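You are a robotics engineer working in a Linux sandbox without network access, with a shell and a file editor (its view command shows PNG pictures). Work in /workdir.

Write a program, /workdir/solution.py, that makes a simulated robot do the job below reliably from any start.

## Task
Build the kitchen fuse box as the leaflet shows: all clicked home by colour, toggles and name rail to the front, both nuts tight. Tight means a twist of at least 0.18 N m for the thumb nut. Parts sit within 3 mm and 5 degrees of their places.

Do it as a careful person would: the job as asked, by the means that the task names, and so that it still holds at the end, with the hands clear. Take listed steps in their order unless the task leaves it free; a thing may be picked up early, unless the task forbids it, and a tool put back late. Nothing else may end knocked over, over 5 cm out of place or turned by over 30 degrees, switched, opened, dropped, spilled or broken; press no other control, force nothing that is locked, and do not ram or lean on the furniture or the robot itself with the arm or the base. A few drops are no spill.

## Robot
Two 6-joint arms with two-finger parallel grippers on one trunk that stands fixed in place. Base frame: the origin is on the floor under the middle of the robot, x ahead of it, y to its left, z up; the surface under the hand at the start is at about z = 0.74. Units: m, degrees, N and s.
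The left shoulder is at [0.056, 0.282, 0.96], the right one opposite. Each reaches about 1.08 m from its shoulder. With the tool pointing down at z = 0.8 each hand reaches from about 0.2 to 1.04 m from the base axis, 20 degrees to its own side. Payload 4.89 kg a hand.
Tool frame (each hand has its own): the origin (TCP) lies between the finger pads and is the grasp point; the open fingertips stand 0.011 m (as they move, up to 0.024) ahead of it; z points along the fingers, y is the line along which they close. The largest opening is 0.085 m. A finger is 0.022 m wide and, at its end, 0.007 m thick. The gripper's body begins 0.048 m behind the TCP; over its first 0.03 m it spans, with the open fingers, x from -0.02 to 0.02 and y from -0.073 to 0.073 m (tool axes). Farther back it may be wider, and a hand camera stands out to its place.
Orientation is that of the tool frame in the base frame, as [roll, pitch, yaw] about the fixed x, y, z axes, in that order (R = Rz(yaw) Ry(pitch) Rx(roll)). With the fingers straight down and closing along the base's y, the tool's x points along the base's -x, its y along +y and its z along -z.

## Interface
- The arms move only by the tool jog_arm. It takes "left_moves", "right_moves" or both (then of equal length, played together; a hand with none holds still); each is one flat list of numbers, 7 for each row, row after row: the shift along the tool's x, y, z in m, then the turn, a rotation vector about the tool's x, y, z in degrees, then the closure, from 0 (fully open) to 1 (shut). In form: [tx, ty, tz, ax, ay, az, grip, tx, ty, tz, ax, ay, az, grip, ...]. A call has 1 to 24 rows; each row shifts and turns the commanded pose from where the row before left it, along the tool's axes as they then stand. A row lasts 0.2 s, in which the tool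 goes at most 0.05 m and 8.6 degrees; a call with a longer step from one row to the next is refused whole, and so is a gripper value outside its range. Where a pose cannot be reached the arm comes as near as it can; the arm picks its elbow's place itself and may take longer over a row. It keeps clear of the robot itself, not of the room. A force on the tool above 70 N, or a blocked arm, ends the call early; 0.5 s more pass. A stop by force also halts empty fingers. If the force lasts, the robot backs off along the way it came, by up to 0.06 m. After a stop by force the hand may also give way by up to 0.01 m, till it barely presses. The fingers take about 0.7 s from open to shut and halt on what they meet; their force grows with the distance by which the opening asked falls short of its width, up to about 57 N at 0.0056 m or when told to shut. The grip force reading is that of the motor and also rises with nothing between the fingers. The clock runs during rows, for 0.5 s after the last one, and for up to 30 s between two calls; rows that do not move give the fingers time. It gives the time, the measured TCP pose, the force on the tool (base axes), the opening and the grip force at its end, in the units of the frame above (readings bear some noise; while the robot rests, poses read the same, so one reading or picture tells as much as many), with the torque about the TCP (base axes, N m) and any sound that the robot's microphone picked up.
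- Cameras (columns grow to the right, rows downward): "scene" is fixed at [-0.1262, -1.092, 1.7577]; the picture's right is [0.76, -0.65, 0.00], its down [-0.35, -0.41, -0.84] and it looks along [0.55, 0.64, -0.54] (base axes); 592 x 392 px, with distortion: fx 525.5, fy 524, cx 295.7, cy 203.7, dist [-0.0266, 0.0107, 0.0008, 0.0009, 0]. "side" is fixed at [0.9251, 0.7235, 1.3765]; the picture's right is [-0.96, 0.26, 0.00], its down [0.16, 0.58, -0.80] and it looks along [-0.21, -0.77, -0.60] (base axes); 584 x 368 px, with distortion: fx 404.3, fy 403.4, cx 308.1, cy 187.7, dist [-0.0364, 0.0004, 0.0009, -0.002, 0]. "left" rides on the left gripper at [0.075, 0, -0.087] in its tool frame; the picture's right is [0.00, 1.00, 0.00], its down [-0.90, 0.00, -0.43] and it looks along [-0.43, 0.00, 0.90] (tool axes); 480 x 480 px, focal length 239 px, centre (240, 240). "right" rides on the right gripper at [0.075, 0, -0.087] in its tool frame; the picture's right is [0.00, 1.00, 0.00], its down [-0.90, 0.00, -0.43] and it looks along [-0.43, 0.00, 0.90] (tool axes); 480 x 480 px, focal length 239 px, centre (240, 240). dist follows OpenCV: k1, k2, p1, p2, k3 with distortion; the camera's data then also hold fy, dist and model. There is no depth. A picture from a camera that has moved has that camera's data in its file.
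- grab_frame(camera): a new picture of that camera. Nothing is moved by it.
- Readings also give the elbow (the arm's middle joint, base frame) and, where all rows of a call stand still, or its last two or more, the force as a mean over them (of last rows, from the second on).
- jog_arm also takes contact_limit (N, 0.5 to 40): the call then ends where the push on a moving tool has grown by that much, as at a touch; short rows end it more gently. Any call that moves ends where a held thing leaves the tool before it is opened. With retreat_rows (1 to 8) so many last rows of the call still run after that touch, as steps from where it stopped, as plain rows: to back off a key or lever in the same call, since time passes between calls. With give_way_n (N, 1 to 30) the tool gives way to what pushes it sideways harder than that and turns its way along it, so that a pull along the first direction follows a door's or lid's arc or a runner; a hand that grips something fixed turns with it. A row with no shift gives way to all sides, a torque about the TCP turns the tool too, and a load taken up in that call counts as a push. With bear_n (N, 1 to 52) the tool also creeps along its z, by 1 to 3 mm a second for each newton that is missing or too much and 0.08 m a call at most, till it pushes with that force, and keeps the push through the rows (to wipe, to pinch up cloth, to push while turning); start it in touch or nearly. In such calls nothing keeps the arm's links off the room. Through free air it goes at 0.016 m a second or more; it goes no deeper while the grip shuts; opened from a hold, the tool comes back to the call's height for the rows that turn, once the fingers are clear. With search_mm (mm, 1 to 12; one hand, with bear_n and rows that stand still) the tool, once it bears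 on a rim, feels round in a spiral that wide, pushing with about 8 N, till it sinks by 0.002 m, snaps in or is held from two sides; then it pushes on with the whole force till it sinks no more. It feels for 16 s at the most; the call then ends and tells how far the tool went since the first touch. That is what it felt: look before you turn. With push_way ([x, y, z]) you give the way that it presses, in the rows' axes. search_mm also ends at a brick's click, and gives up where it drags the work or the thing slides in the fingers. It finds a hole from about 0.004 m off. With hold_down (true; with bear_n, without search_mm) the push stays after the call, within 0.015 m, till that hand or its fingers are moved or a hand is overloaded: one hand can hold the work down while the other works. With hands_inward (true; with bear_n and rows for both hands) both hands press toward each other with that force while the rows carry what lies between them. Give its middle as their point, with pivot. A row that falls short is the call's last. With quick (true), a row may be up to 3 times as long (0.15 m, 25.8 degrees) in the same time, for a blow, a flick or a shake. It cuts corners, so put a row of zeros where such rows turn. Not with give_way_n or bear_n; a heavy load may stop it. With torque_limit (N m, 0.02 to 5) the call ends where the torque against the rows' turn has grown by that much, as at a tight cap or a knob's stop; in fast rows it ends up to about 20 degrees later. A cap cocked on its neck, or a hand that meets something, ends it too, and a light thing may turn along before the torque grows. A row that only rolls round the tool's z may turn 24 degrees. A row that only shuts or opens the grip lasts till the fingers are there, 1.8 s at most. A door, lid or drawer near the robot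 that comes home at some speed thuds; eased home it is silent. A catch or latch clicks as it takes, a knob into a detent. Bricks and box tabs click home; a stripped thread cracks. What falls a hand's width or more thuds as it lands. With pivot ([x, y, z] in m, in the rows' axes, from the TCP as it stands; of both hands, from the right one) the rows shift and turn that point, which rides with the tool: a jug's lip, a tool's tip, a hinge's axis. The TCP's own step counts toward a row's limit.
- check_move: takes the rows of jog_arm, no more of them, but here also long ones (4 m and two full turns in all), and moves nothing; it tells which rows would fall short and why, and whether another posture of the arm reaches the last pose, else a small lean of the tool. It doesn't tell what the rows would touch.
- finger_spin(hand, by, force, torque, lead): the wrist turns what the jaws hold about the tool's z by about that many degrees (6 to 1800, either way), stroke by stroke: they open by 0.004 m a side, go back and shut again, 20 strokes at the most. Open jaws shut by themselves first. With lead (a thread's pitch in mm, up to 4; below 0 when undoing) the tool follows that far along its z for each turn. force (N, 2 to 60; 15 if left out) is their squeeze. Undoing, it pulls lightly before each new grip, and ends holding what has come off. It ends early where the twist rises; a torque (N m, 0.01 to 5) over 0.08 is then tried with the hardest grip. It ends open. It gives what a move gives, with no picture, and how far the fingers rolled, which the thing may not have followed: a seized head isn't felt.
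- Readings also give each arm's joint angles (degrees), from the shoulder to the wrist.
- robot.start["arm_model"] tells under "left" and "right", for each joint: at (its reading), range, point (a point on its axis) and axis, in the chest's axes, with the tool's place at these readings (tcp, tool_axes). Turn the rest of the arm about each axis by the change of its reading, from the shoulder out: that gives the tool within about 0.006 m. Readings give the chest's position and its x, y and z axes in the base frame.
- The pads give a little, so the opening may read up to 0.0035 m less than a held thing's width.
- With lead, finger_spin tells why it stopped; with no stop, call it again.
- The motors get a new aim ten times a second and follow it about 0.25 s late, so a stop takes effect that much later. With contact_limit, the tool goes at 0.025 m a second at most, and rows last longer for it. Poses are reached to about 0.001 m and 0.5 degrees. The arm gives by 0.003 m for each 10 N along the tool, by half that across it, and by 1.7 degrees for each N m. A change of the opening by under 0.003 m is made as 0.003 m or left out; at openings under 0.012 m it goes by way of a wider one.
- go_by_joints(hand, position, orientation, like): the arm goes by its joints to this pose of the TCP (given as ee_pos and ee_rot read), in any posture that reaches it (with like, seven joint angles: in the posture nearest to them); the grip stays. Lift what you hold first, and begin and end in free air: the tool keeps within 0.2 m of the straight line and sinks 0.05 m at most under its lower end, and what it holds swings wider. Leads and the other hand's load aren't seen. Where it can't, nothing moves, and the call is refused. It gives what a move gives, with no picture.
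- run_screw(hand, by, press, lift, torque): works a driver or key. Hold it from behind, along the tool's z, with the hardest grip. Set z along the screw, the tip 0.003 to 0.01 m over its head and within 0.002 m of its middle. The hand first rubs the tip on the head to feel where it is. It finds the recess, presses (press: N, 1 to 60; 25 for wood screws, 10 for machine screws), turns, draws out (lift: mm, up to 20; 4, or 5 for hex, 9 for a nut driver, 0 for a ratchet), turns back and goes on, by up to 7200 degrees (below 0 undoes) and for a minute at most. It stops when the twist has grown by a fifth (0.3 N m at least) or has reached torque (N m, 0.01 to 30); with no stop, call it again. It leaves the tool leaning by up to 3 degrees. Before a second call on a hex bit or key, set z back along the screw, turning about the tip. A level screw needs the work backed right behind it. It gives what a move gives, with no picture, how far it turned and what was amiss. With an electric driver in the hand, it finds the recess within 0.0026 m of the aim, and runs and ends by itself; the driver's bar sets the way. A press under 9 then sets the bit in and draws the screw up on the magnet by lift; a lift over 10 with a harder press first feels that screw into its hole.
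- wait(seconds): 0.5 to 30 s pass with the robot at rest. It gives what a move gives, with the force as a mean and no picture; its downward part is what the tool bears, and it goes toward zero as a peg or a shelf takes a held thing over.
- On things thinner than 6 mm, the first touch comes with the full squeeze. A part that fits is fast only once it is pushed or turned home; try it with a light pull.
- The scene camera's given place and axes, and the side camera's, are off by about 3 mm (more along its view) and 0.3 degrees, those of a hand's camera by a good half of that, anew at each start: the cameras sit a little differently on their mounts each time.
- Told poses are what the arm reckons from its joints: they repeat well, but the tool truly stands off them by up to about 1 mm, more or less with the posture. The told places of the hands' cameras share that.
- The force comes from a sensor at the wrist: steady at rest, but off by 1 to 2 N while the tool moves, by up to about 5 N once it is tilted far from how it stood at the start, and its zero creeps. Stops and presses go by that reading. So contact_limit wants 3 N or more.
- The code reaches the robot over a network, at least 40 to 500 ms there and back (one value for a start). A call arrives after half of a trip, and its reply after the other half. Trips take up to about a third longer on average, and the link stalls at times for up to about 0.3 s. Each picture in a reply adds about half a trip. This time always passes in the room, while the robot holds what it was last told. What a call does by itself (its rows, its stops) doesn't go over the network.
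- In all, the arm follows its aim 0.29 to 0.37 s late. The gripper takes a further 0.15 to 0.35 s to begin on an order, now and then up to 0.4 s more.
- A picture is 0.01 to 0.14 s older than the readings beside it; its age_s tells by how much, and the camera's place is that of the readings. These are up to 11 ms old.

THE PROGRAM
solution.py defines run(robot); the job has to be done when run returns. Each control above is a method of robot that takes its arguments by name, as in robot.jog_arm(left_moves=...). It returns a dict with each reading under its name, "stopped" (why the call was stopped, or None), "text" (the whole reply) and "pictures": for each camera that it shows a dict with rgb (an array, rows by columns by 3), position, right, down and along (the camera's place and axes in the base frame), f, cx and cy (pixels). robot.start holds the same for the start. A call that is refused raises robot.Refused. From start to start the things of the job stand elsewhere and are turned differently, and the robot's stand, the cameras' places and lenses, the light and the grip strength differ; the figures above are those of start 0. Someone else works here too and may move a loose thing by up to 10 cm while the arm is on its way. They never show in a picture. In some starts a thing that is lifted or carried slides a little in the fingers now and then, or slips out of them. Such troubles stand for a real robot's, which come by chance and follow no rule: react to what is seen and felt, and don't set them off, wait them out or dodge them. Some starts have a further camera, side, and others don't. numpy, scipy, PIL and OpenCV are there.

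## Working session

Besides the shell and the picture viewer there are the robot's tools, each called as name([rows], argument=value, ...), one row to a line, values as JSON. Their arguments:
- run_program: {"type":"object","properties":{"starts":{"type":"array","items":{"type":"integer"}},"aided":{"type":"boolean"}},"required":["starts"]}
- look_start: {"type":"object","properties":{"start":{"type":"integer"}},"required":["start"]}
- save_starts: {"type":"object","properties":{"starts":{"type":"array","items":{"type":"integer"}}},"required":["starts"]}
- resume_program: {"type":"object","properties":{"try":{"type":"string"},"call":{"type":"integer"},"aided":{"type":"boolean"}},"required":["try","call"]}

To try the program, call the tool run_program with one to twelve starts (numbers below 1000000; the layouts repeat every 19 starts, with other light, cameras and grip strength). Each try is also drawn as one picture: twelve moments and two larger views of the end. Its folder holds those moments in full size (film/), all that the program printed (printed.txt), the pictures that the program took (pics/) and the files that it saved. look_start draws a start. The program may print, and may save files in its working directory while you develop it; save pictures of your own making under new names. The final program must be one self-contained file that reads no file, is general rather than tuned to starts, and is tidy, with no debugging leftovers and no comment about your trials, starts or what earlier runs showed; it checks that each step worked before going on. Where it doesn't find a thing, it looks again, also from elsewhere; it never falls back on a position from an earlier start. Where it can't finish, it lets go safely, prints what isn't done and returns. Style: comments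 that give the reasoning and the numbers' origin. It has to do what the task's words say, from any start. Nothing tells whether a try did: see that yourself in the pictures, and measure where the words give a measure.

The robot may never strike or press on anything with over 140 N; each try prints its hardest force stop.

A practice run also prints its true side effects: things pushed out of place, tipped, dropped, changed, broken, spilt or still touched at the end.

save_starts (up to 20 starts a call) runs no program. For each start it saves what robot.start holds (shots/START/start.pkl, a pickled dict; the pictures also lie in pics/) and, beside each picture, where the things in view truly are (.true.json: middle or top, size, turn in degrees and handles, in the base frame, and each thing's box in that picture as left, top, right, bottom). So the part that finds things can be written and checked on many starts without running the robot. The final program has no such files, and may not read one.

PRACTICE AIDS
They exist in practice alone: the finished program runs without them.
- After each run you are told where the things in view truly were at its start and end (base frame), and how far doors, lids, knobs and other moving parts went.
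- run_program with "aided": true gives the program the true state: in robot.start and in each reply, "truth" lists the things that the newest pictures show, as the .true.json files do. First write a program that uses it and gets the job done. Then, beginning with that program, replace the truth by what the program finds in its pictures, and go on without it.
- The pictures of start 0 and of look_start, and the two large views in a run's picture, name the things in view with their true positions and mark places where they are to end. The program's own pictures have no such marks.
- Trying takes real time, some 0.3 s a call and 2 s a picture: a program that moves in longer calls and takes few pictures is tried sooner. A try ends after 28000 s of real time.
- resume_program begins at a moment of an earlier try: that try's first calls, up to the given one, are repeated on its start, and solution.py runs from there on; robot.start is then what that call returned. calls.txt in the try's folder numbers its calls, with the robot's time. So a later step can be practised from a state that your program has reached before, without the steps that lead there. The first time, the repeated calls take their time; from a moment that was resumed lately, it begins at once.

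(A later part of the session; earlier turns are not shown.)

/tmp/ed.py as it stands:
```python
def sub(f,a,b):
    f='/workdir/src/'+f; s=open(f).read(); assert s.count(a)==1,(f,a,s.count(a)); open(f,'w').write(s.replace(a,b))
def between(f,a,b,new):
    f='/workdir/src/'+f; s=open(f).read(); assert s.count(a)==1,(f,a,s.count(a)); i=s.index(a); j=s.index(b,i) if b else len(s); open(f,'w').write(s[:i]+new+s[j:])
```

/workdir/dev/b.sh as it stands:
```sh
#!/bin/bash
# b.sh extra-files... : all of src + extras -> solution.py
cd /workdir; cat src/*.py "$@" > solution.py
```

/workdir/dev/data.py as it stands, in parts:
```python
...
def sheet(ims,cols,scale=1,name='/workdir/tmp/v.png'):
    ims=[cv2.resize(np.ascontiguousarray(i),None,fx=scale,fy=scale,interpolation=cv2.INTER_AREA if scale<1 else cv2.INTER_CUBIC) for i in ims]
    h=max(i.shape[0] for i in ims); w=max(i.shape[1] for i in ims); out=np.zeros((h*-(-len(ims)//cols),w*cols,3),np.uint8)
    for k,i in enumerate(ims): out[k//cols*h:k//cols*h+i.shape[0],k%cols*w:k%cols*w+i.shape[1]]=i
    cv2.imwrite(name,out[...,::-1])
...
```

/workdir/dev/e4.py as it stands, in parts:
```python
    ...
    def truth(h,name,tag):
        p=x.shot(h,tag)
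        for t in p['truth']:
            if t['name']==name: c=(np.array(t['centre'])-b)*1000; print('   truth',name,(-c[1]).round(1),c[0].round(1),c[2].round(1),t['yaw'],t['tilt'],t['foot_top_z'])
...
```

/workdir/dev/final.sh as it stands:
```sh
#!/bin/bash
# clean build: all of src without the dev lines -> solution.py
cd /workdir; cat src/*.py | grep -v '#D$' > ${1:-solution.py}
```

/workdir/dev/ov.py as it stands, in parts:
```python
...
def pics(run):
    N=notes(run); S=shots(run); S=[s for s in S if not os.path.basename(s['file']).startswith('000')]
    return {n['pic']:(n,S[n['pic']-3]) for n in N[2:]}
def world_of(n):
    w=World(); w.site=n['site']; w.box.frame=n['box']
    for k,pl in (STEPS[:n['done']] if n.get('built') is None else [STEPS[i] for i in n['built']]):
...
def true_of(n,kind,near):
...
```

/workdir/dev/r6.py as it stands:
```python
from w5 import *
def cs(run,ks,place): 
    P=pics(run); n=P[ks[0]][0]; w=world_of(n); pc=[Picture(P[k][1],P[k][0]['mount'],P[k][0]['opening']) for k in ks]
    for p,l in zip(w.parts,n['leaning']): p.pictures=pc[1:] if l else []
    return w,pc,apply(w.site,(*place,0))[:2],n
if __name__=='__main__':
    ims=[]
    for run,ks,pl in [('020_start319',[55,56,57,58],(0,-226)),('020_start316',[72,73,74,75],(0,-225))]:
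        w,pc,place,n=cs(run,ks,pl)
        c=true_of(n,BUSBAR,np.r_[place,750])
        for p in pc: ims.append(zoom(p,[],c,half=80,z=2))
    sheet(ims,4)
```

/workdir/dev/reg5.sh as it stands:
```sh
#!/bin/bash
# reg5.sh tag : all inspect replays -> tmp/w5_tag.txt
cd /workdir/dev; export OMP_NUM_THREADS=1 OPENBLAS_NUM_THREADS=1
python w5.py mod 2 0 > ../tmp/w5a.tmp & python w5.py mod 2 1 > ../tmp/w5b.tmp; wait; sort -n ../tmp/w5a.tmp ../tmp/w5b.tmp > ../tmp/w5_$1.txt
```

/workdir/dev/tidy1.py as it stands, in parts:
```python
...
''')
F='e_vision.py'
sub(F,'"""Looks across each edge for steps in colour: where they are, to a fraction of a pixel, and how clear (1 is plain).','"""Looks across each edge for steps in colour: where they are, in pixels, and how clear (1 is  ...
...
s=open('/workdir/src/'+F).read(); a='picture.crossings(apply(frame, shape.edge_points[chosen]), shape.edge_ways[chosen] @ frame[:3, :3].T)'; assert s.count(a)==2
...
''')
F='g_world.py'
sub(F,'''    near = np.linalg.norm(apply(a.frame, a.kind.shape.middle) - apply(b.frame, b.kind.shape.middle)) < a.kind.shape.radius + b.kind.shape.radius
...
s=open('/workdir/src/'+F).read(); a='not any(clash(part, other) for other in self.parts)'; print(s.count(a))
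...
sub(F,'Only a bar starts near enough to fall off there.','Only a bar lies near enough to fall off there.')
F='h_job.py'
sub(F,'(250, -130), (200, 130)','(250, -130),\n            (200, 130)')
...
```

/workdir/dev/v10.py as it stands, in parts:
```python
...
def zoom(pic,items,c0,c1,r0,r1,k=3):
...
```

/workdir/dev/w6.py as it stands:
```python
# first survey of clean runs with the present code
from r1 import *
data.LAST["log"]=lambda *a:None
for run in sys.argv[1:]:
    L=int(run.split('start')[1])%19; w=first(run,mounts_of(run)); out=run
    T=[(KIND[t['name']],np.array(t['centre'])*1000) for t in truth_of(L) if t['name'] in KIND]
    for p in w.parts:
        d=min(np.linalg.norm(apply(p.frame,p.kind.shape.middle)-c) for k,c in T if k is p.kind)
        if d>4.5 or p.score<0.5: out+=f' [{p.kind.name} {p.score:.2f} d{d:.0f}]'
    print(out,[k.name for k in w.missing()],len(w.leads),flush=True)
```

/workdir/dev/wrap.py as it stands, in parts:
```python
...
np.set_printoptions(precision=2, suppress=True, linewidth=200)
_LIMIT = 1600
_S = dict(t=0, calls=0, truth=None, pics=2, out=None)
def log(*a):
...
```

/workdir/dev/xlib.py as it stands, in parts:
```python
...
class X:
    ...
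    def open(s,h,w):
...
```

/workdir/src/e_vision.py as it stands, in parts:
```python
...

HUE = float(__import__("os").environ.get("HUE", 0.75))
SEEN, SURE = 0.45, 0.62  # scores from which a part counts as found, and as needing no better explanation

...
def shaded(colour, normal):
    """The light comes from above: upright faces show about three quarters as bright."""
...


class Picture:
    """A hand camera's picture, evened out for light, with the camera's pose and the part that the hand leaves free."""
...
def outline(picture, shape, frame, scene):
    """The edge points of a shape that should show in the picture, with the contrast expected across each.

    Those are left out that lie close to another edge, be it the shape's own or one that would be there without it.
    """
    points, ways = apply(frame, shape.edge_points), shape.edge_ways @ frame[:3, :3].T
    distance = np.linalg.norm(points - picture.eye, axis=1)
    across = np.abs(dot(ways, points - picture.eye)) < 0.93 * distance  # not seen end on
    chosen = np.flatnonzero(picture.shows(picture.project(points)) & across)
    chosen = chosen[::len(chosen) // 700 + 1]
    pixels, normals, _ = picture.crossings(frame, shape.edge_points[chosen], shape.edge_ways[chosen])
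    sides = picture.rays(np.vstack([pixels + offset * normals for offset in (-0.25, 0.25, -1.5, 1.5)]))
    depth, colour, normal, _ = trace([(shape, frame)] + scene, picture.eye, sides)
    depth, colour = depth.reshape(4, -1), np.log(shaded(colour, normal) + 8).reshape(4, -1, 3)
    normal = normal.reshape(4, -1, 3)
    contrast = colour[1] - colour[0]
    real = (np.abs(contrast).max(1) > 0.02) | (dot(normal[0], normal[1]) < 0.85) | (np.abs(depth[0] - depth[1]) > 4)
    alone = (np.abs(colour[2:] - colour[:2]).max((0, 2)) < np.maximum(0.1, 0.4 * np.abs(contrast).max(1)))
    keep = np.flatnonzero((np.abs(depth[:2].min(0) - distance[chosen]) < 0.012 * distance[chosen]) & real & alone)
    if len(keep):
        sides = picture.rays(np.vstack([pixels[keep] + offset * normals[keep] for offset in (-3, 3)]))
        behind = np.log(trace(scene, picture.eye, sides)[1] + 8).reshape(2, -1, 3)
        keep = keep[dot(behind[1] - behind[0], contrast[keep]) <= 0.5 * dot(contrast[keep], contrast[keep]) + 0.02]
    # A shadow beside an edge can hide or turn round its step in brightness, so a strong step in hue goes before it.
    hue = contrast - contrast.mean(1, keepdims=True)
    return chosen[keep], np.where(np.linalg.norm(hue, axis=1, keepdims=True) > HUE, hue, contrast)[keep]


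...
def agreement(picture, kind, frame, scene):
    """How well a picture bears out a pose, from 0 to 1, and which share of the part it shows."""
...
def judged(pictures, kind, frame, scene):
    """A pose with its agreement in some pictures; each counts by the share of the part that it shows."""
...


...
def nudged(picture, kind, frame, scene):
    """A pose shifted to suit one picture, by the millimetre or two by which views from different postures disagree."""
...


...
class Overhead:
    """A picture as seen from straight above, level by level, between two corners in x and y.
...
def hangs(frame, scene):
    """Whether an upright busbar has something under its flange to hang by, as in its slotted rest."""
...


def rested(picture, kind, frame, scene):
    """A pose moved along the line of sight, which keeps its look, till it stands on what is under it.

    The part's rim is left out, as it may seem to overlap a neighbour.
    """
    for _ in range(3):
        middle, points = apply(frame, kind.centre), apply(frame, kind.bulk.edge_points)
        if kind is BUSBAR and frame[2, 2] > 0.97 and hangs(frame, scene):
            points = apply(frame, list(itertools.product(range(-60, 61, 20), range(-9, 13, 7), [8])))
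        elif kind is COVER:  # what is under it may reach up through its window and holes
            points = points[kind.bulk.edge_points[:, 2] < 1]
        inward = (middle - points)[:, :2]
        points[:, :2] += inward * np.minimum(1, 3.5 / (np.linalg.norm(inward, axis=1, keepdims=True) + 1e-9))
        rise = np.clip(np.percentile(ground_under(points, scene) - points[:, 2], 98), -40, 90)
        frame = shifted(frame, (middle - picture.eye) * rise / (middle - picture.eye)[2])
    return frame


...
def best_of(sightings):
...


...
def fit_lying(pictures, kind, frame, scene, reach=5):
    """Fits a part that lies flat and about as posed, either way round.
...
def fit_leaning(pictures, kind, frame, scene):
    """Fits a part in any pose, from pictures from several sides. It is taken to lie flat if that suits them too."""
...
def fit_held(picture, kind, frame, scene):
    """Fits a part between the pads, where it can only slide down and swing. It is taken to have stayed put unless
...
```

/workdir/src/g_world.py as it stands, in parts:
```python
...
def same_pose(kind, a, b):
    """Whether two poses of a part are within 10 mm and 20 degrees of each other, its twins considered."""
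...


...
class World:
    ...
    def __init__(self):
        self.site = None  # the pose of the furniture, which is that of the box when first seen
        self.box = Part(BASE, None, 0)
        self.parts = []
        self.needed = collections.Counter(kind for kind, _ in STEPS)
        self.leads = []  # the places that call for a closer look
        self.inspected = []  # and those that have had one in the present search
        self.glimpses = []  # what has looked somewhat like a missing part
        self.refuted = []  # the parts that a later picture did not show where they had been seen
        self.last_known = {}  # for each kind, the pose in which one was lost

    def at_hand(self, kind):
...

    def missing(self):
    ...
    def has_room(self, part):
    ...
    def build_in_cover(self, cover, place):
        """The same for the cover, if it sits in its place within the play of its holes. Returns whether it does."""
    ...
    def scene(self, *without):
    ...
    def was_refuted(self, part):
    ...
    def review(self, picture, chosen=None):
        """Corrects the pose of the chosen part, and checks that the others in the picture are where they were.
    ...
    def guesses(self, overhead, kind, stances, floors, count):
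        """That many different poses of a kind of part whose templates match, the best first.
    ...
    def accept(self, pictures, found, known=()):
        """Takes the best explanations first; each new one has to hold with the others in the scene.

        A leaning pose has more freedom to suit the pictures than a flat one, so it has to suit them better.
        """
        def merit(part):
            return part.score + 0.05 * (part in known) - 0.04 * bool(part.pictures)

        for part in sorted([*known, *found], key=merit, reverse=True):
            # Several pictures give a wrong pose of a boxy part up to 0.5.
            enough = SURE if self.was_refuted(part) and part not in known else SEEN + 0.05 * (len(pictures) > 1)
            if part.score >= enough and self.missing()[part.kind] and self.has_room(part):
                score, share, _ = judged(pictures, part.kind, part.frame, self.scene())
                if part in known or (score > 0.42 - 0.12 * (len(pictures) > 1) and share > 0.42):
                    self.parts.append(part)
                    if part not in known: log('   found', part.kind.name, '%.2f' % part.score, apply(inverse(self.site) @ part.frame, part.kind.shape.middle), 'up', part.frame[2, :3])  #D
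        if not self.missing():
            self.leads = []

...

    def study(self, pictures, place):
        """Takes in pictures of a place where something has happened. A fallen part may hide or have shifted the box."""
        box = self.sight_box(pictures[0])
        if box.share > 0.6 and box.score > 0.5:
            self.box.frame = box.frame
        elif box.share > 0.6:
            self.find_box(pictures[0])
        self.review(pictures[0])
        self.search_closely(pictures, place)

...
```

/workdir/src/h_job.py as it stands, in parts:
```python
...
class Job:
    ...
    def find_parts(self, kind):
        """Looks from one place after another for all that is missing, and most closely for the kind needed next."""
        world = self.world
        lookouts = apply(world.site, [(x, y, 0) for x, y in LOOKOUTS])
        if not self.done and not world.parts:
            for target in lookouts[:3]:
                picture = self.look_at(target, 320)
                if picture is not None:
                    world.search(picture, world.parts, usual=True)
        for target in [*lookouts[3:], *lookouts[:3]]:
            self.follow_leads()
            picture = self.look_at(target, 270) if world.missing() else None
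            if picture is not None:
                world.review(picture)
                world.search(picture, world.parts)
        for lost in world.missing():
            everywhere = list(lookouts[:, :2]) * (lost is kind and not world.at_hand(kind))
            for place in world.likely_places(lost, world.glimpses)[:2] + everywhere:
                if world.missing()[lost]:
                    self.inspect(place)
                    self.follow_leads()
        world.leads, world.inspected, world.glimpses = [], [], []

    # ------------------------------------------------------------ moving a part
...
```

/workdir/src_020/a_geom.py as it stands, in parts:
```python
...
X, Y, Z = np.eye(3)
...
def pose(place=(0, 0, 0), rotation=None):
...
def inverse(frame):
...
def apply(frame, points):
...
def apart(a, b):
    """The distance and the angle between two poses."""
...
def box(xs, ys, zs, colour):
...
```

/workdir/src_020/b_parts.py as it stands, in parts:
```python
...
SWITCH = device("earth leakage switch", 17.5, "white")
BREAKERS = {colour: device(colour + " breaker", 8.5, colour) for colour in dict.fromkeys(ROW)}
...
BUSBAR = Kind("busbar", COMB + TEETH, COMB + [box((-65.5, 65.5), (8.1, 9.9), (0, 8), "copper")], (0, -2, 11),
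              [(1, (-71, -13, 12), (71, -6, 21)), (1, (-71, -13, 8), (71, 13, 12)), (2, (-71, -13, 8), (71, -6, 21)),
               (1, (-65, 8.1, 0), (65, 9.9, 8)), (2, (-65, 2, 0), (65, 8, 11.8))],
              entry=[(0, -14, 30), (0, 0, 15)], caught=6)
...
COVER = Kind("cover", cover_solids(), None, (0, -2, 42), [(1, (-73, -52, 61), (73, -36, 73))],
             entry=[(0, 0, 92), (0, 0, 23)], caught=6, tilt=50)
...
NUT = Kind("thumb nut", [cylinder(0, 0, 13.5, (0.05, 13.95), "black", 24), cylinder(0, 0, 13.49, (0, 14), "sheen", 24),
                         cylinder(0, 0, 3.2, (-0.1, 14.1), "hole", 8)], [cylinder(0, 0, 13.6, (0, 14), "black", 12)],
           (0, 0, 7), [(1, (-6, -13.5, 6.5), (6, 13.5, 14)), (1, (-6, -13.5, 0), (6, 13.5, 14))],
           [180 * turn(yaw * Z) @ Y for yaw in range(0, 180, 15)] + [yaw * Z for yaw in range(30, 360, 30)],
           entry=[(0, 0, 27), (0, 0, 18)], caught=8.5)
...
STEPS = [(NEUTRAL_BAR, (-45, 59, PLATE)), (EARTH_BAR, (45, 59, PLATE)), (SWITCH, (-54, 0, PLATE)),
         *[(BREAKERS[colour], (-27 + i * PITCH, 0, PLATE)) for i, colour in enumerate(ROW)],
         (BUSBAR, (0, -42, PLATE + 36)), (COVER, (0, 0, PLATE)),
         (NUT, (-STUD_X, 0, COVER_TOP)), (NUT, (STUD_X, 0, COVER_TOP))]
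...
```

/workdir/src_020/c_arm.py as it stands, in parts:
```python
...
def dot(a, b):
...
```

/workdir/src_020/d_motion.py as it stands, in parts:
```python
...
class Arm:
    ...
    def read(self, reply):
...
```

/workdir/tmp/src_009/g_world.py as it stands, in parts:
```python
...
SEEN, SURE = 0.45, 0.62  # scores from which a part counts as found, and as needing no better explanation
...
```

```bash
cd /workdir/dev; export OMP_NUM_THREADS=1 OPENBLAS_NUM_THREADS=1; cat > r8.py <<'E'
from r6 import *
from r9 import *
ims=[]
run='020_start320'
for ks in ([57,58,59,60],[62,63,64,65]):
    w,pc,place,n=cs(run,ks,(-219,-31.5)); scene=w.scene(); c=true_of(n,NUT,np.r_[place,750])
    R=[fit_leaning(pc,NUT,f,scene) for f in w.guesses(Overhead(pc[0],place-170,place+170,w.scene()),NUT,range(len(NUT.rests)),(-5,30,75),10)]
    R=[r for r in R if np.linalg.norm(apply(r.frame,NUT.centre)-c)<20]
    for r in R: print('%.2f'%r.score,r.frame[2,:3],apply(r.frame,NUT.centre)-c,r.frame[:3,2])
    g=best_of(R).frame
    for p in pc:
        v=nudged(p,NUT,g,scene); print(' %.2f'%v.score,end='')
        ims.append(zoom(p,[(NUT.shape,v.frame,scene,(255,0,255))],c,half=26,z=6))
sheet(ims,4)
print([r[2] for r in NUT.rests])
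E
python r8.py
```

```text
0.50 [ 1. -0. -0.] [-1.2  0.3 -0.9] [ 0.8  0.7 -0. ]
0.40 [ 1.  0. -0.] [-2.5 -0.8 -1.1] [ 0.9  0.5 -0. ]
0.26 [0.1 0.  1. ] [-1.6  0.1  1.8] [-0.1 -0.   1. ]
0.27 [ 1.  -0.1 -0.2] [ -5.5 -15.8  -0. ] [-0.8  0.6 -0.2]
0.22 [0.1 0.1 1. ] [ 1.2 -5.2 13.4] [-0.1 -0.1  1. ]
0.50 [1. 0. 0.] [-1.1  0.3 -1. ] [-0.7 -0.7  0. ]
 0.57 0.35 0.57 0.530.49 [ 1. -0.  0.] [-0.4 -0.9 -1. ] [0.8 0.7 0. ]
0.49 [1. 0. 0.] [-0.4 -0.9 -1. ] [0.8 0.7 0. ]
0.37 [ 1.  -0.1 -0.1] [ 1.3 -2.5 -4. ] [ 0.8 -0.6 -0.1]
0.19 [0.1 0.1 1. ] [  3.3  -8.9 -10.7] [-0.1 -0.1  1. ]
0.30 [-0.1  0.   1. ] [ 0.1 -1.  -2.1] [ 0.1 -0.   1. ]
 0.53 0.39 0.52 0.53[array([0., 0., 1., 0.]), array([ 1. , -0. ,  0. , 13.1])]
```

View /workdir/tmp/v.png

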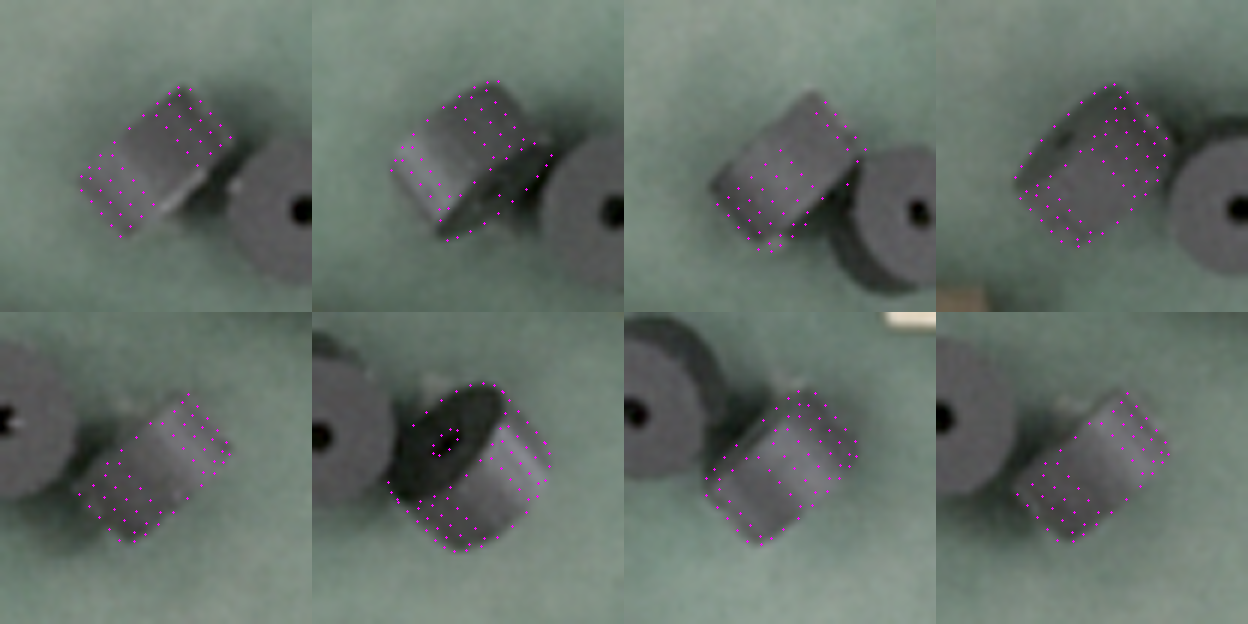

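```bash
cd /workdir/dev; export OMP_NUM_THREADS=1 OPENBLAS_NUM_THREADS=1; python - <<'E'
from ed import *
sub('e_vision.py','''    depth, colour = depth.reshape(4, -1), np.log(shaded(colour, normal) + 8).reshape(4, -1, 3)
    normal = normal.reshape(4, -1, 3)
    contrast = colour[1] - colour[0]
    real = (np.abs(contrast).max(1) > 0.02) | (dot(normal[0], normal[1]) < 0.85) | (np.abs(depth[0] - depth[1]) > 4)
''','''    depth, material = depth.reshape(4, -1), colour.reshape(4, -1, 3)
    colour, normal = np.log(shaded(colour, normal) + 8).reshape(4, -1, 3), normal.reshape(4, -1, 3)
    contrast = colour[1] - colour[0]
    # The facets that stand in for a round face have no edges in truth.
    real = (material[0] != material[1]).any(1) | (dot(normal[0], normal[1]) < 0.85) | (np.abs(depth[0] - depth[1]) > 4)
''')
E
python r8.py; sleep 300; wc -l ../tmp/w5?.tmp;  grep -E "BAD|MISSED|EXTRA|LOST" ../tmp/w5_h75.txt | cut -c1-200
```

```text
0.54 [ 1.  0. -0.] [-1.3  0.4 -0.9] [ 0.8  0.7 -0. ]
0.56 [ 1.  0. -0.] [-1.2  0.5 -0.9] [ 0.8  0.6 -0. ]
0.26 [0.1 0.  1. ] [-1.6  0.1  1.8] [-0.1 -0.   1. ]
0.24 [ 1.   0.  -0.3] [ -6.  -15.2  -4.2] [-0.7  0.6 -0.3]
0.22 [0.1 0.1 1. ] [ 1.2 -5.2 13.4] [-0.1 -0.1  1. ]
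 0.65 0.43 0.63 0.550.52 [1. 0. 0.] [-0.5 -0.8 -1. ] [0.8 0.7 0. ]
0.52 [1. 0. 0.] [-0.5 -0.8 -1. ] [0.8 0.7 0. ]
0.34 [1. 0. 0.] [ 0.5 -3.2 -1.2] [ 0.9 -0.5  0. ]
0.20 [0.1 0.2 1. ] [  3.2  -8.2 -10.8] [-0.1 -0.2  1. ]
0.30 [-0.1  0.   1. ] [ 0.1 -1.  -2.1] [ 0.1 -0.   1. ]
 0.57 0.40 0.54 0.57[array([0., 0., 1., 0.]), array([ 1. , -0. ,  0. , 13.1])]
  46 ../tmp/w5a.tmp
  45 ../tmp/w5b.tmp
  91 totalgrep: ../tmp/w5_h75.txt: No such file or directory
```

```bash
cd /workdir/dev; export OMP_NUM_THREADS=1 OPENBLAS_NUM_THREADS=1; python - <<'E'
from ed import *
sub('g_world.py','''        self.last_known = {}''','''        self.reserves = []  # those that the present search has seen there again, but not clearly
        self.last_known = {}''')
between('g_world.py','''            # Several pictures give a wrong pose of a boxy part up to 0.5.''','''        if not self.missing():
            self.leads = []''','''            # Several pictures give a wrong pose of a boxy part up to 0.5.
            enough = SEEN + 0.05 * (len(pictures) > 1 and not part.kind.round)
            if part.score >= enough and self.missing()[part.kind] and self.has_room(part):
                score, share, _ = judged(pictures, part.kind, part.frame, self.scene())
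                if part in known or (score > 0.42 - 0.12 * (len(pictures) > 1) and share > 0.42):
                    suspect = part not in known and part.score < SURE and self.was_refuted(part)
                    (self.reserves if suspect else self.parts).append(part)
                    if part not in known: log('   reserve' if suspect else '   found', part.kind.name, '%.2f' % part.score, apply(inverse(self.site) @ part.frame, part.kind.shape.middle), 'up', part.frame[2, :3])  #D
''')
sub('g_world.py','''    def study(self, pictures, place):''','''    def end_search(self, kind):
        """If the kind that is needed has turned up nowhere else, an unclear sighting of it is worth a try."""
        for part in sorted(self.reserves, key=lambda part: -part.score):
            if part.kind is kind and not self.at_hand(kind) and self.has_room(part):
                self.parts.append(part)
        self.leads, self.inspected, self.glimpses, self.reserves = [], [], [], []

    def study(self, pictures, place):''')
sub('h_job.py','''        world.leads, world.inspected, world.glimpses = [], [], []
''','''        world.end_search(kind)
''')
E
sleep 120; wc -l ../tmp/w5?.tmp;  grep -E "BAD|MISSED|EXTRA|LOST" ../tmp/w5_h75.txt | cut -c1-200
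cat > cmp5.py <<'E'
import sys,re,numpy as np
def rd(t):
    o={}
    for l in open('/workdir/tmp/w5_%s.txt'%t):
        i=int(l.split()[0])
        for j,m in enumerate(re.finditer(r'([a-z][a-z ]+)\((\d+)\) (MISSED|([\d.]+) d(\d+) a(\d+))',l)): o[i,j]=(m[1].strip(),int(m[2]),float(m[4] or 0),int(m[5] or 99),int(m[6] or 99),int(l.split()[-1][:-1]))
    return o
A,B=rd(sys.argv[1]),rd(sys.argv[2])
for name in sorted({v[0] for v in A.values()}):
    K=[k for k in A if k in B and A[k][0]==name and A[k][3]<99 and B[k][3]<99]
    print('%-22s n%2d'%(name,len(K)),*[np.mean([X[k][2:] for k in K],0).round(2) for X in (A,B)])
for k in A:
    if k in B and (abs(A[k][2]-B[k][2])>0.1 or abs(A[k][4]-B[k][4])>3): print(k,A[k],B[k][2:])
E
python cmp5.py base h75
```

```text
  51 ../tmp/w5a.tmp
  49 ../tmp/w5b.tmp
 100 totalgrep: ../tmp/w5_h75.txt: No such file or directory
Traceback (most recent call last):
  File "/workdir/dev/cmp5.py", line 8, in <module>
    A,B=rd(sys.argv[1]),rd(sys.argv[2])
                        ~~^^^^^^^^^^^^^
  File "/workdir/dev/cmp5.py", line 4, in rd
    for l in open('/workdir/tmp/w5_%s.txt'%t):
             ~~~~^^^^^^^^^^^^^^^^^^^^^^^^^^^^
FileNotFoundError: [Errno 2] No such file or directory: '/workdir/tmp/w5_h75.txt'
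```

```bash
cd /workdir/dev; while [ ! -f ../tmp/w5_h75.txt ]; do sleep 5; done; grep -E "BAD|MISSED|EXTRA|LOST" ../tmp/w5_h75.txt | cut -c1-200; python cmp5.py base h75
```

```text
2 228 19  cover(5) 0.81 d2 a1 L;  ['LOST thumb nut', 'LOST thumb nut'] 32s
29 240 12  yellow breaker(90) 0.67 d1 a0; ['EXTRA grey breaker', 'EXTRA blue breaker', 'EXTRA red breaker'] ['LOST grey breaker', 'LOST grey breaker', 'LOST red breaker', 'LOST blue breaker'] 128s
30 240 16  grey breaker(90) MISSED   30s
33 241 17  yellow breaker(67) 0.63 d1 a2 L; ['EXTRA blue breaker'] ['LOST grey breaker', 'LOST red breaker', 'LOST blue breaker'] 134s
34 241 21  blue breaker(70) 0.60 d1 a0 L; grey breaker(90) MISSED red breaker(66) 0.55 d1 a1 L;   116s
39 244 21  cover(6) 0.79 d3 a1 L;  ['LOST thumb nut'] 29s
46 246 30  earth bar(90) 0.87 d6 a90 BAD;   7s
53 304 24  earth bar(0) 0.63 d2 a0; ['EXTRA earth leakage switch'] ['LOST earth leakage switch'] 15s
89 316 67  busbar(132) 0.65 d3 a8 L BAD;   64s
103 320 53  thumb nut(90) MISSED   23s
blue breaker           n14 [ 0.72  1.07  0.   29.64] [ 0.72  1.07  0.   45.21]
busbar                 n14 [ 0.65  2.    5.64 44.93] [ 0.69  1.36  1.71 50.21]
cover                  n 7 [ 0.8   2.14  0.71 15.71] [ 0.8   2.14  0.71 24.86]
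earth bar              n 9 [ 0.67  2.22 10.33  8.  ] [ 0.67  2.22 10.33 14.89]
earth leakage switch   n17 [ 0.79  1.29  0.   13.71] [ 0.79  1.29  0.   19.47]
grey breaker           n 5 [ 0.75  0.8   0.   10.6 ] [ 0.75  0.8   0.   20.6 ]
neutral bar            n 8 [ 0.65  1.62  0.5  12.25] [ 0.66  1.75  0.62 16.25]
red breaker            n 6 [ 0.67  1.    1.33 31.83] [ 0.68  1.17  0.17 49.5 ]
thumb nut              n15 [0.67 1.73 0.   7.93] [0.67 1.73 0.   9.87]
yellow breaker         n 9 [ 0.68  1.11  0.22 35.56] [ 0.71  1.11  0.22 48.89]
(6, 0) ('busbar', 20, 0.65, 2, 2, 8) (0.78, 1, 1, 11)
(12, 0) ('busbar', 20, 0.64, 2, 2, 10) (0.78, 1, 1, 13)
(34, 2) ('red breaker', 66, 0.55, 0, 8, 98) (0.55, 1, 1, 116)
(72, 0) ('busbar', 20, 0.63, 2, 1, 31) (0.81, 2, 1, 60)
(85, 0) ('busbar', 20, 0.61, 5, 15, 123) (0.61, 2, 1, 148)
(90, 0) ('busbar', 90, 0.0, 99, 99, 47) (0.64, 1, 0, 22)
(96, 0) ('yellow breaker', 7, 0.63, 1, 0, 17) (0.74, 1, 0, 28)
(100, 0) ('busbar', 90, 0.0, 99, 99, 55) (0.61, 1, 0, 64)
(101, 0) ('busbar', 90, 0.59, 2, 39, 46) (0.64, 1, 0, 24)
```

```bash
cd /workdir/dev; export OMP_NUM_THREADS=1 OPENBLAS_NUM_THREADS=1; cat > b5.py <<'E'
# single-picture fits against the truth, by kind: b5.py run-pattern..
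from ov import *
data.LAST["log"]=lambda *a:None
R=collections.defaultdict(list)
for d in sorted(sum([glob.glob('/workdir/runs/'+p) for p in sys.argv[1:]],[])):
    run=os.path.basename(d)
    for k,(n,s) in pics(run).items():
        if n['site'] is None or not n['truth']: continue
        w=world_of(n); pic=None
        for p,l in zip(w.parts,n['leaning']):
            if p.kind.name not in ('busbar','yellow breaker','thumb nut','neutral bar','blue breaker') or l: continue
            mid=apply(p.frame,p.kind.shape.middle); t=true_of(n,p.kind,mid)
            if t is None or np.linalg.norm(t-mid)>7: continue
            pic=pic or Picture(s,n['mount'],n['opening']); dist=np.linalg.norm(pic.eye-mid); scene=w.scene(p)
            held=n['load']==p.kind.name and dist<150
            if dist>260 or agreement(pic,p.kind,p.frame,scene)[1]<(0.2 if held else 0.7): continue
            r=fit_held(pic,p.kind,p.frame,scene) if held else fit_lying([pic],p.kind,p.frame,scene,7)
            R[p.kind.name,held].append((r.score,np.linalg.norm(apply(r.frame,p.kind.shape.middle)-t),apart(r.frame,p.frame)[1]>20 and not same_pose(p.kind,r.frame,p.frame)))
for k in sorted(R):
    v=np.array(R[k]); print('%-16s held %d n%3d score %.3f min %.2f err %.2f max %.1f flips %d'%(*k,len(v),v[:,0].mean(),v[:,0].min(),v[:,1].mean(),v[:,1].max(),v[:,2].sum()))
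E
SRC=src_020 python b5.py '020_*' '015_*' '014_*' > ../tmp/o1.txt & python b5.py '020_*' '015_*' '014_*' > ../tmp/o2.txt; wait; cat ../tmp/o1.txt; echo; cat ../tmp/o2.txt
```

```text
Still running in the background as job /tmp/bash_jobs.1000/6502c11112cf (pid 8677).
```

```bash
cd /workdir/dev; export OMP_NUM_THREADS=1 OPENBLAS_NUM_THREADS=1; python w6.py $(ls ../runs | grep ^017_) > ../tmp/o1.txt & python w6.py $(ls ../runs | grep ^019_) > ../tmp/o2.txt; wait; cat ../tmp/o1.txt ../tmp/o2.txt > ../tmp/w6_c.txt; diff ../tmp/w6_b.txt ../tmp/w6_c.txt; wc -l ../tmp/w6_[bc].txt
```

```text
1,5c1,2
< 017_start266 [] 0
< 017_start267 ['earth bar'] 0
< 017_start268 [] 0
< 017_start269 [] 0
< 017_start270 ['earth leakage switch'] 0
---
> blue breaker     held 0 n185 score 0.708 min 0.45 err 1.50 max 6.4 flips 5
> blue breaker     017_start270 ['earth leakage switch'] 0
8c5
< 017_start273 ['yellow breaker'] 0
---
> 017_start273 [] 0
13,17c10,16
< 019_start278 [] 0
< 019_start279 [] 0
< 019_start280 [] 0
< 019_start281 [] 0
< 019_start282 ['earth leakage switch'] 0
---
> 47 err 1.46 max 4.1 flips 0
> neutral bar      held 1 n 22 score 0.514 min 0.44 err 1.54 max 2.9 flips 0
> thumb nut        held 0 n246 score 0.627 min 0.30 err 1.49 max 8.2 flips 0
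> thumb nut        held 1 n 30 score 0.500 min 0.23 err 1.54 max 2.8 flips 0
> yellow breaker   held 0 n 38 score 0.675 min 0.44 err 1.50 max 6.5 flips 2
> yellow breaker   held 1 n 35 score 0.591 min 0.42 err 1.08 max 6.4 flips 0
> blue breaker     held 0 n185 score 0.708 min 0.44 err 1.50 max 6.4 flips019_start282 ['earth leakage switch'] 0
24a24,30
>  0.744 min 0.65 err 1.51 max 4.9 flips 0
> neutral bar      held 0 n 81 score 0.704 min 0.51 err 1.45 max 4.1 flips 0
> neutral bar      held 1 n 22 score 0.514 min 0.44 err 1.55 max 2.9 flips 0
> thumb nut        held 0 n246 score 0.627 min 0.30 err 1.49 max 8.2 flips 0
> thumb nut        held 1 n 30 score 0.500 min 0.23 err 1.54 max 2.8 flips 0
> yellow breaker   held 0 n 38 score 0.669 min 0.30 err 1.54 max 6.8 flips 2
> yellow breaker   held 1 n 35 score 0.593 min 0.43 err 0.97 max 2.3 flips 0
  24 ../tmp/w6_b.txt
  30 ../tmp/w6_c.txt
  54 total
```

```bash
cd /workdir/dev; export OMP_NUM_THREADS=1 OPENBLAS_NUM_THREADS=1; (python w6.py $(ls ../runs | grep ^017_) > ../tmp/w6_1.txt & python w6.py $(ls ../runs | grep ^019_) > ../tmp/w6_2.txt; wait; cat ../tmp/w6_[12].txt > ../tmp/w6_c.txt; SRC=src_020 python b5.py '020_*' '015_*' '014_*' > ../tmp/b5_old.txt & python b5.py '020_*' '015_*' '014_*' > ../tmp/b5_new.txt; wait); diff ../tmp/w6_b.txt ../tmp/w6_c.txt; paste -d'|' ../tmp/b5_old.txt <(cut -c28- ../tmp/b5_new.txt)
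```

```text
Still running in the background as job /tmp/bash_jobs.1000/c226a47676fa (pid 8727).
```

```bash
cat /tmp/bash_jobs.1000/c226a47676fa/stdout; cat /tmp/bash_jobs.1000/c226a47676fa/stderr | tail -3
```

```text
2c2
< 017_start267 ['earth bar'] 0
---
> 017_start267 [earth bar 0.45 d1] [] 0
8c8
< 017_start273 ['yellow breaker'] 0
---
> 017_start273 [] 0
blue breaker     held 0 n185 score 0.708 min 0.45 err 1.50 max 6.4 flips 5|5 score 0.708 min 0.44 err 1.50 max 6.4 flips 5
blue breaker     held 1 n 58 score 0.602 min 0.44 err 1.23 max 4.1 flips 0|8 score 0.602 min 0.44 err 1.23 max 4.1 flips 0
busbar           held 0 n 85 score 0.727 min 0.34 err 2.06 max 7.6 flips 22|5 score 0.742 min 0.28 err 2.08 max 7.9 flips 23
busbar           held 1 n 12 score 0.645 min 0.48 err 2.58 max 5.2 flips 0|2 score 0.744 min 0.65 err 1.51 max 4.9 flips 0
neutral bar      held 0 n 81 score 0.705 min 0.47 err 1.46 max 4.1 flips 0|1 score 0.704 min 0.51 err 1.45 max 4.1 flips 0
neutral bar      held 1 n 22 score 0.514 min 0.44 err 1.54 max 2.9 flips 0|2 score 0.514 min 0.44 err 1.55 max 2.9 flips 0
thumb nut        held 0 n246 score 0.627 min 0.30 err 1.49 max 8.2 flips 0|6 score 0.627 min 0.30 err 1.49 max 8.2 flips 0
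thumb nut        held 1 n 30 score 0.500 min 0.23 err 1.54 max 2.8 flips 0|0 score 0.500 min 0.23 err 1.54 max 2.8 flips 0
yellow breaker   held 0 n 38 score 0.675 min 0.44 err 1.50 max 6.5 flips 2|8 score 0.669 min 0.30 err 1.54 max 6.8 flips 2
yellow breaker   held 1 n 35 score 0.591 min 0.42 err 1.08 max 6.4 flips 0|5 score 0.593 min 0.43 err 0.97 max 2.3 flips 0
```

```bash
cd /workdir/dev; export OMP_NUM_THREADS=1 OPENBLAS_NUM_THREADS=1; sed -e "s/not in ('busbar','yellow breaker','thumb nut','neutral bar','blue breaker')/not in ('busbar','yellow breaker')/" -e "s/^            R\[p.kind.name,held\].append/            if not held and (r.score<0.5 or not same_pose(p.kind,r.frame,p.frame)): print(run[9:],k,p.kind.name[:6],'L' if n['load']==p.kind.name else '','d%.0f'%dist,'%.2f was %.2f'%(r.score,agreement(pic,p.kind,p.frame,scene)[0]),p.frame[2,:3],'turn %.0f'%apart(r.frame,p.frame)[1],np.round(apply(inverse(w.site),mid)))\n&/" b5.py > b6.py; python b6.py '020_*' > ../tmp/b6_1.txt & python b6.py '015_*' '014_*' > ../tmp/b6_2.txt; wait; cat ../tmp/b6_[12].txt | grep -v " held "
```

```text
312 54 yellow  d193 0.47 was 0.65 [-0.  0.  1.] turn 0 [-28.   0.  64.]
319 61 busbar  d191 0.33 was 0.22 [ 0.  -0.9  0.4] turn 3 [  11. -227.    2.]
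319 67 busbar  d188 0.36 was 0.33 [0.  0.4 0.9] turn 0 [  17. -227.   -4.]
319 74 busbar  d188 0.30 was 0.28 [ 0.  -0.9  0.4] turn 0 [  11. -228.    2.]
319 81 busbar  d190 0.28 was 0.21 [ 0.  -0.9  0.4] turn 3 [  11. -227.    2.]
320 7 busbar  d259 0.73 was 0.68 [0. 0. 1.] turn 180 [-315.  -79.   23.]
221 16 yellow  d131 0.63 was 0.24 [ 0. -1. -0.] turn 180 [214.  36.  42.]
221 17 yellow  d189 0.68 was 0.36 [-0.  1.  0.] turn 180 [214.  35.  41.]
222 57 yellow  d170 0.35 was 0.50 [-0.  0.  1.] turn 1 [-30.   0.  62.]
223 43 busbar  d193 0.42 was 0.15 [0.  0.4 0.9] turn 0 [-317. -143.    7.]
223 49 busbar  d194 0.41 was 0.07 [-0.   0.4  0.9] turn 0 [-314. -144.    7.]
223 55 busbar  d195 0.39 was 0.11 [0.  0.4 0.9] turn 0 [-317. -144.    7.]
225 7 busbar  d256 0.69 was 0.68 [0. 0. 1.] turn 180 [-316.  -79.   23.]
225 18 busbar  d188 0.68 was 0.20 [ 0. -0.  1.] turn 180 [-231. -263.   -8.]
225 19 busbar  d189 0.71 was 0.25 [0. 0. 1.] turn 180 [-231. -264.   -8.]
225 20 busbar  d188 0.78 was 0.19 [-0.  0.  1.] turn 180 [-232. -264.   -8.]
225 21 busbar  d188 0.72 was 0.17 [0. 0. 1.] turn 180 [-232. -264.   -8.]
225 22 busbar  d189 0.79 was 0.19 [-0.  0.  1.] turn 180 [-233. -264.   -8.]
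225 23 busbar  d188 0.70 was 0.20 [-0.  0.  1.] turn 180 [-232. -264.   -8.]
225 24 busbar  d189 0.69 was 0.16 [0. 0. 1.] turn 179 [-231. -263.   -8.]
225 25 busbar  d188 0.71 was 0.22 [-0.  0.  1.] turn 180 [-233. -264.   -8.]
225 26 busbar  d189 0.79 was 0.20 [0. 0. 1.] turn 180 [-232. -264.   -8.]
225 27 busbar  d188 0.72 was 0.19 [-0.  0.  1.] turn 180 [-233. -265.   -8.]
225 28 busbar  d189 0.78 was 0.20 [-0.  0.  1.] turn 179 [-232. -264.   -8.]
225 29 busbar  d188 0.72 was 0.18 [-0.  0.  1.] turn 180 [-232. -264.   -8.]
225 30 busbar  d189 0.78 was 0.19 [-0.  0.  1.] turn 180 [-232. -264.   -8.]
225 31 busbar  d189 0.72 was 0.19 [0. 0. 1.] turn 180 [-231. -264.   -8.]
230 24 busbar  d191 0.60 was 0.35 [-0.  0.  1.] turn 180 [   5. -223.   -0.]
230 25 busbar  d192 0.65 was 0.32 [0. 0. 1.] turn 179 [   4. -223.   -0.]
230 26 busbar  d191 0.68 was 0.26 [0. 0. 1.] turn 180 [   1. -224.   -0.]
230 27 busbar  d190 0.71 was 0.31 [0. 0. 1.] turn 179 [   1. -223.   -0.]
230 32 busbar  d190 0.65 was 0.23 [-0.  0.  1.] turn 180 [   1. -224.   -0.]
241 51 yellow  d170 0.30 was 0.60 [-0.  0.  1.] turn 2 [-26.  -0.  62.]
244 7 busbar  d258 0.78 was 0.69 [ 0. -0.  1.] turn 180 [-316.  -79.   23.]
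244 13 busbar  d192 0.71 was 0.41 [ 0. -0.  1.] turn 180 [-315.  -80.   23.]
```

```bash
cd /workdir; diff -r src_020 src | grep -c '^[<>]'; dev/lg.sh 020_start305 430 760 "press|pic |contact|held|carry|box |review (thumb|earth bar|neutral|grey|red|cover|busbar|blue)" | head -50; sed -n 41,46p src/b_parts.py
```

```text
62
446 shut 14.0 [1.2 -0.49 0.8]
469 searched [-1.23 0.97 2.0]
473 gap 0.63
475 STEP earth leakage switch
475 plan earth leakage switch left put (0, 0) cost 138 tests 229/21022 room 2.8 1.9 zone 0 lean 10 80 w 45.0 61 55 tip [-12.86 0 56.7]
484 review earth leakage switch 0.77 0.9 [0.44 1.67 0.1] [0.07 0 -0.0]
491 shut 45.2 [0.9 -1.08 1.1]
504 put [0.2 -0.2 -0.2] [0.1 -3.2 -2.7]
507 plan earth leakage switch left seat (0, 0) cost 18 tests 2/2076 room 6.0 6.0 zone 0 lean 0 0 w 45.0 61 55 tip [0 0 46.5]
514 review earth leakage switch 0.76 1.0 [-0.94 0.57 0.0] [0 0.0 -0.3]
520 shut 44.9 [0.3 -1.09 1.5]
529 TROUBLE the earth leakage switch has left the fingers
540 inspect [-47.2 -175.3] 4
540 found earth leakage switch 0.8 [-62.6 -200.97 25.7] up [0 0 1]
540 plan earth leakage switch left seat (0, 0) cost 14 tests 2/2076 room 6.0 6.0 zone 0 lean 0 0 w 45.0 61 55 tip [0 0 46.5]
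557 review earth leakage switch 0.61 1.0 [0.8 -0.8 -0.3] [-0.0 -0.0 -0.2]
564 shut 44.9 [0.0 -0.43 1.0]
590 gap 0.56
593 STEP yellow breaker
593 plan yellow breaker right seat (0, 0) cost 54 tests 78/690 room 6.0 6.0 zone 0 lean 0 0 w 45.0 61 55 tip [8 0 46.5]
603 review yellow breaker 0.69 1.0 [-0.14 1.8 -0.2] [-0.0 -0.0 -0.4]
610 shut 44.9 [-0.4 -0.15 1.2]
611 TROUBLE the yellow breaker has left the fingers
625 inspect [331.62 81.6] 4
625 found yellow breaker 0.7 [330.09 92.72 36.1] up [0 0 1]
625 plan yellow breaker right seat (0, 0) cost 23 tests 72/690 room 6.0 6.0 zone 0 lean 0 0 w 45.0 61 55 tip [8 0 46.5]
636 review yellow breaker 0.68 1.0 [0.2 -0.9 -0.0] [-0.1 -0.0 -0.1]
642 shut 45.2 [-0.31 0.37 1.3]
658 DROP yellow breaker [2.6 -2.17 25] [3.4 -5.51 25]
661 TROUBLE the yellow breaker has left the fingers
671 inspect [-21.4 -5.6] 4
671 found yellow breaker 0.6 [-18.1 -12.88 67.7] up [0 0.12 0.9]
671 plan yellow breaker right seat (0, 0) cost 29 tests 8/1512 room 6.0 3.0 zone 0 lean 7 0 w 45.0 61 55 tip [4 0 48]
692 review yellow breaker 0.62 0.8 [0.4 -0.7 -0.1] [0.0 -0.0 -0.0]
700 shut 44.9 [-0.03 0 2.1]
725 gap -1.75
727 STEP blue breaker
727 plan blue breaker right seat (0, 0) cost 20 tests 48/958 room 6.0 6.0 zone 0 lean 0 0 w 45.0 61 55 tip [8 0 46.5]
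737 shut 44.9 [-0.15 0.3 1.7]
750 DROP blue breaker [2.4 -22.11 25] [3.0 -22.26 24.7]
754 TROUBLE the blue breaker has left the fingers
def device_solids(half, colour):
    """A breaker or the leakage switch: two feet, a body with the busbar's slot in front, a nose, toggle and screws."""
    xs, nose = (-half, half), half - 0.5
    solids = [box((1 - half, half - 1), ys, (0, 6.5), "white") for ys in both((18.1, 41.1))]
    solids += [box(xs, ys, (32, 43.8), "white") for ys in ((-41.1, -34.8), (-31.3, -22.5), (22.5, 41.1))]
    solids += [cylinder(x, 32, 3.2, (43, 44), "black", 8) for x in ((0,) if half < 10 else (-9, 9))]
```

```bash
cd /workdir/dev; export OMP_NUM_THREADS=1 OPENBLAS_NUM_THREADS=1; python - <<'E'
from ed import *
sub('e_vision.py','''HUE = float(__import__("os").environ.get("HUE", 0.75))
''','')
sub('e_vision.py','''keepdims=True) > HUE, hue''','''keepdims=True) > 0.75, hue''')
sub('e_vision.py','''    # A shadow beside an edge can hide or turn round its step in brightness, so a strong step in hue goes before it.
''','''    # A shadow beside an edge can hide its step in brightness. Orange and yellow against grey show by their hue alone.
''')
between('e_vision.py','''        middle, points = apply(frame, kind.centre), apply(frame, kind.bulk.edge_points)
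''','''        inward = (middle - points)[:, :2]''','''        middle, points = apply(frame, kind.centre), apply(frame, bearing_points(kind, frame, scene))
''')
sub('e_vision.py','''def rested(picture, kind, frame, scene):''','''def bearing_points(kind, frame, scene):
    """The points, in a part's own frame, by which it may rest on something."""
    points, upright = kind.bulk.edge_points, frame[2, 2] > 0.97
    if kind is BUSBAR and upright and hangs(frame, scene):
        return np.array(list(itertools.product(range(-60, 61, 20), range(-9, 13, 7), [8])))
    if kind is COVER:  # what is under it may reach up through its window and holes
        return points[points[:, 2] < 1]
    if kind in (SWITCH, *BREAKERS.values()) and upright:  # its feet may straddle the rail
        return points[np.abs(points[:, 1]) > 24]
    return points


def rested(picture, kind, frame, scene):''')
E
python b6.py '020_start312' '015_start241' '014_start222' | grep yellow; cat > r10.py <<'E'
from r6 import *
run='020_start315'; L=open('/workdir/runs/%s/log.txt'%run).read().splitlines()
i=[j for j,l in enumerate(L) if 'DROP cover' in l][0]; ks=[int(l.split('pic')[1].split()[0]) for l in L[i:] if ' pic ' in l][:5]
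w,pc,place,n=cs(run,ks,(1.5,.8)); w.study(pc[:4],place)
for p in w.at_hand(COVER):
    print(p.score,bool(p.pictures),(inverse(w.box.frame)@p.frame)[:3,3]); f=p.frame; w.review(pc[4],p); print(p.score,apart(f,p.frame),p in w.parts); print(w.build_in_cover(p,pose(STEPS[10][1])))
E
python r10.py; python - <<'E'
from ed import *
E
(./reg5.sh c13 > ../tmp/reg.log 2>&1 &)
```

```text
yellow breaker   held 0 n  8 score 0.681 min 0.63 err 1.03 max 2.1 flips 0
yellow breaker   held 1 n  6 score 0.601 min 0.56 err 0.79 max 1.3 flips 0
0.8263229297225969 False [ 2.4  1.9 26.2]
0.7856401792915932 (np.float64(0.6405269014134873), np.float64(0.12324642327634738)) True
True
```

```bash
cd /workdir; sed -i 's/^_LIMIT = 1600/_LIMIT = 2200/' dev/wrap.py; dev/final.sh tmp/clean.py; python dev/lint.py tmp/clean.py; awk 'length>120' tmp/clean.py | wc -l; dev/b.sh dev/wrap.py; python -c "import ast;ast.parse(open('solution.py').read())"; rm -rf src_021; cp -r src src_021
```

```text
unused def run 2275
2284 lines; longest 120 ; over 140: 0 ; over 120: 0
0
```

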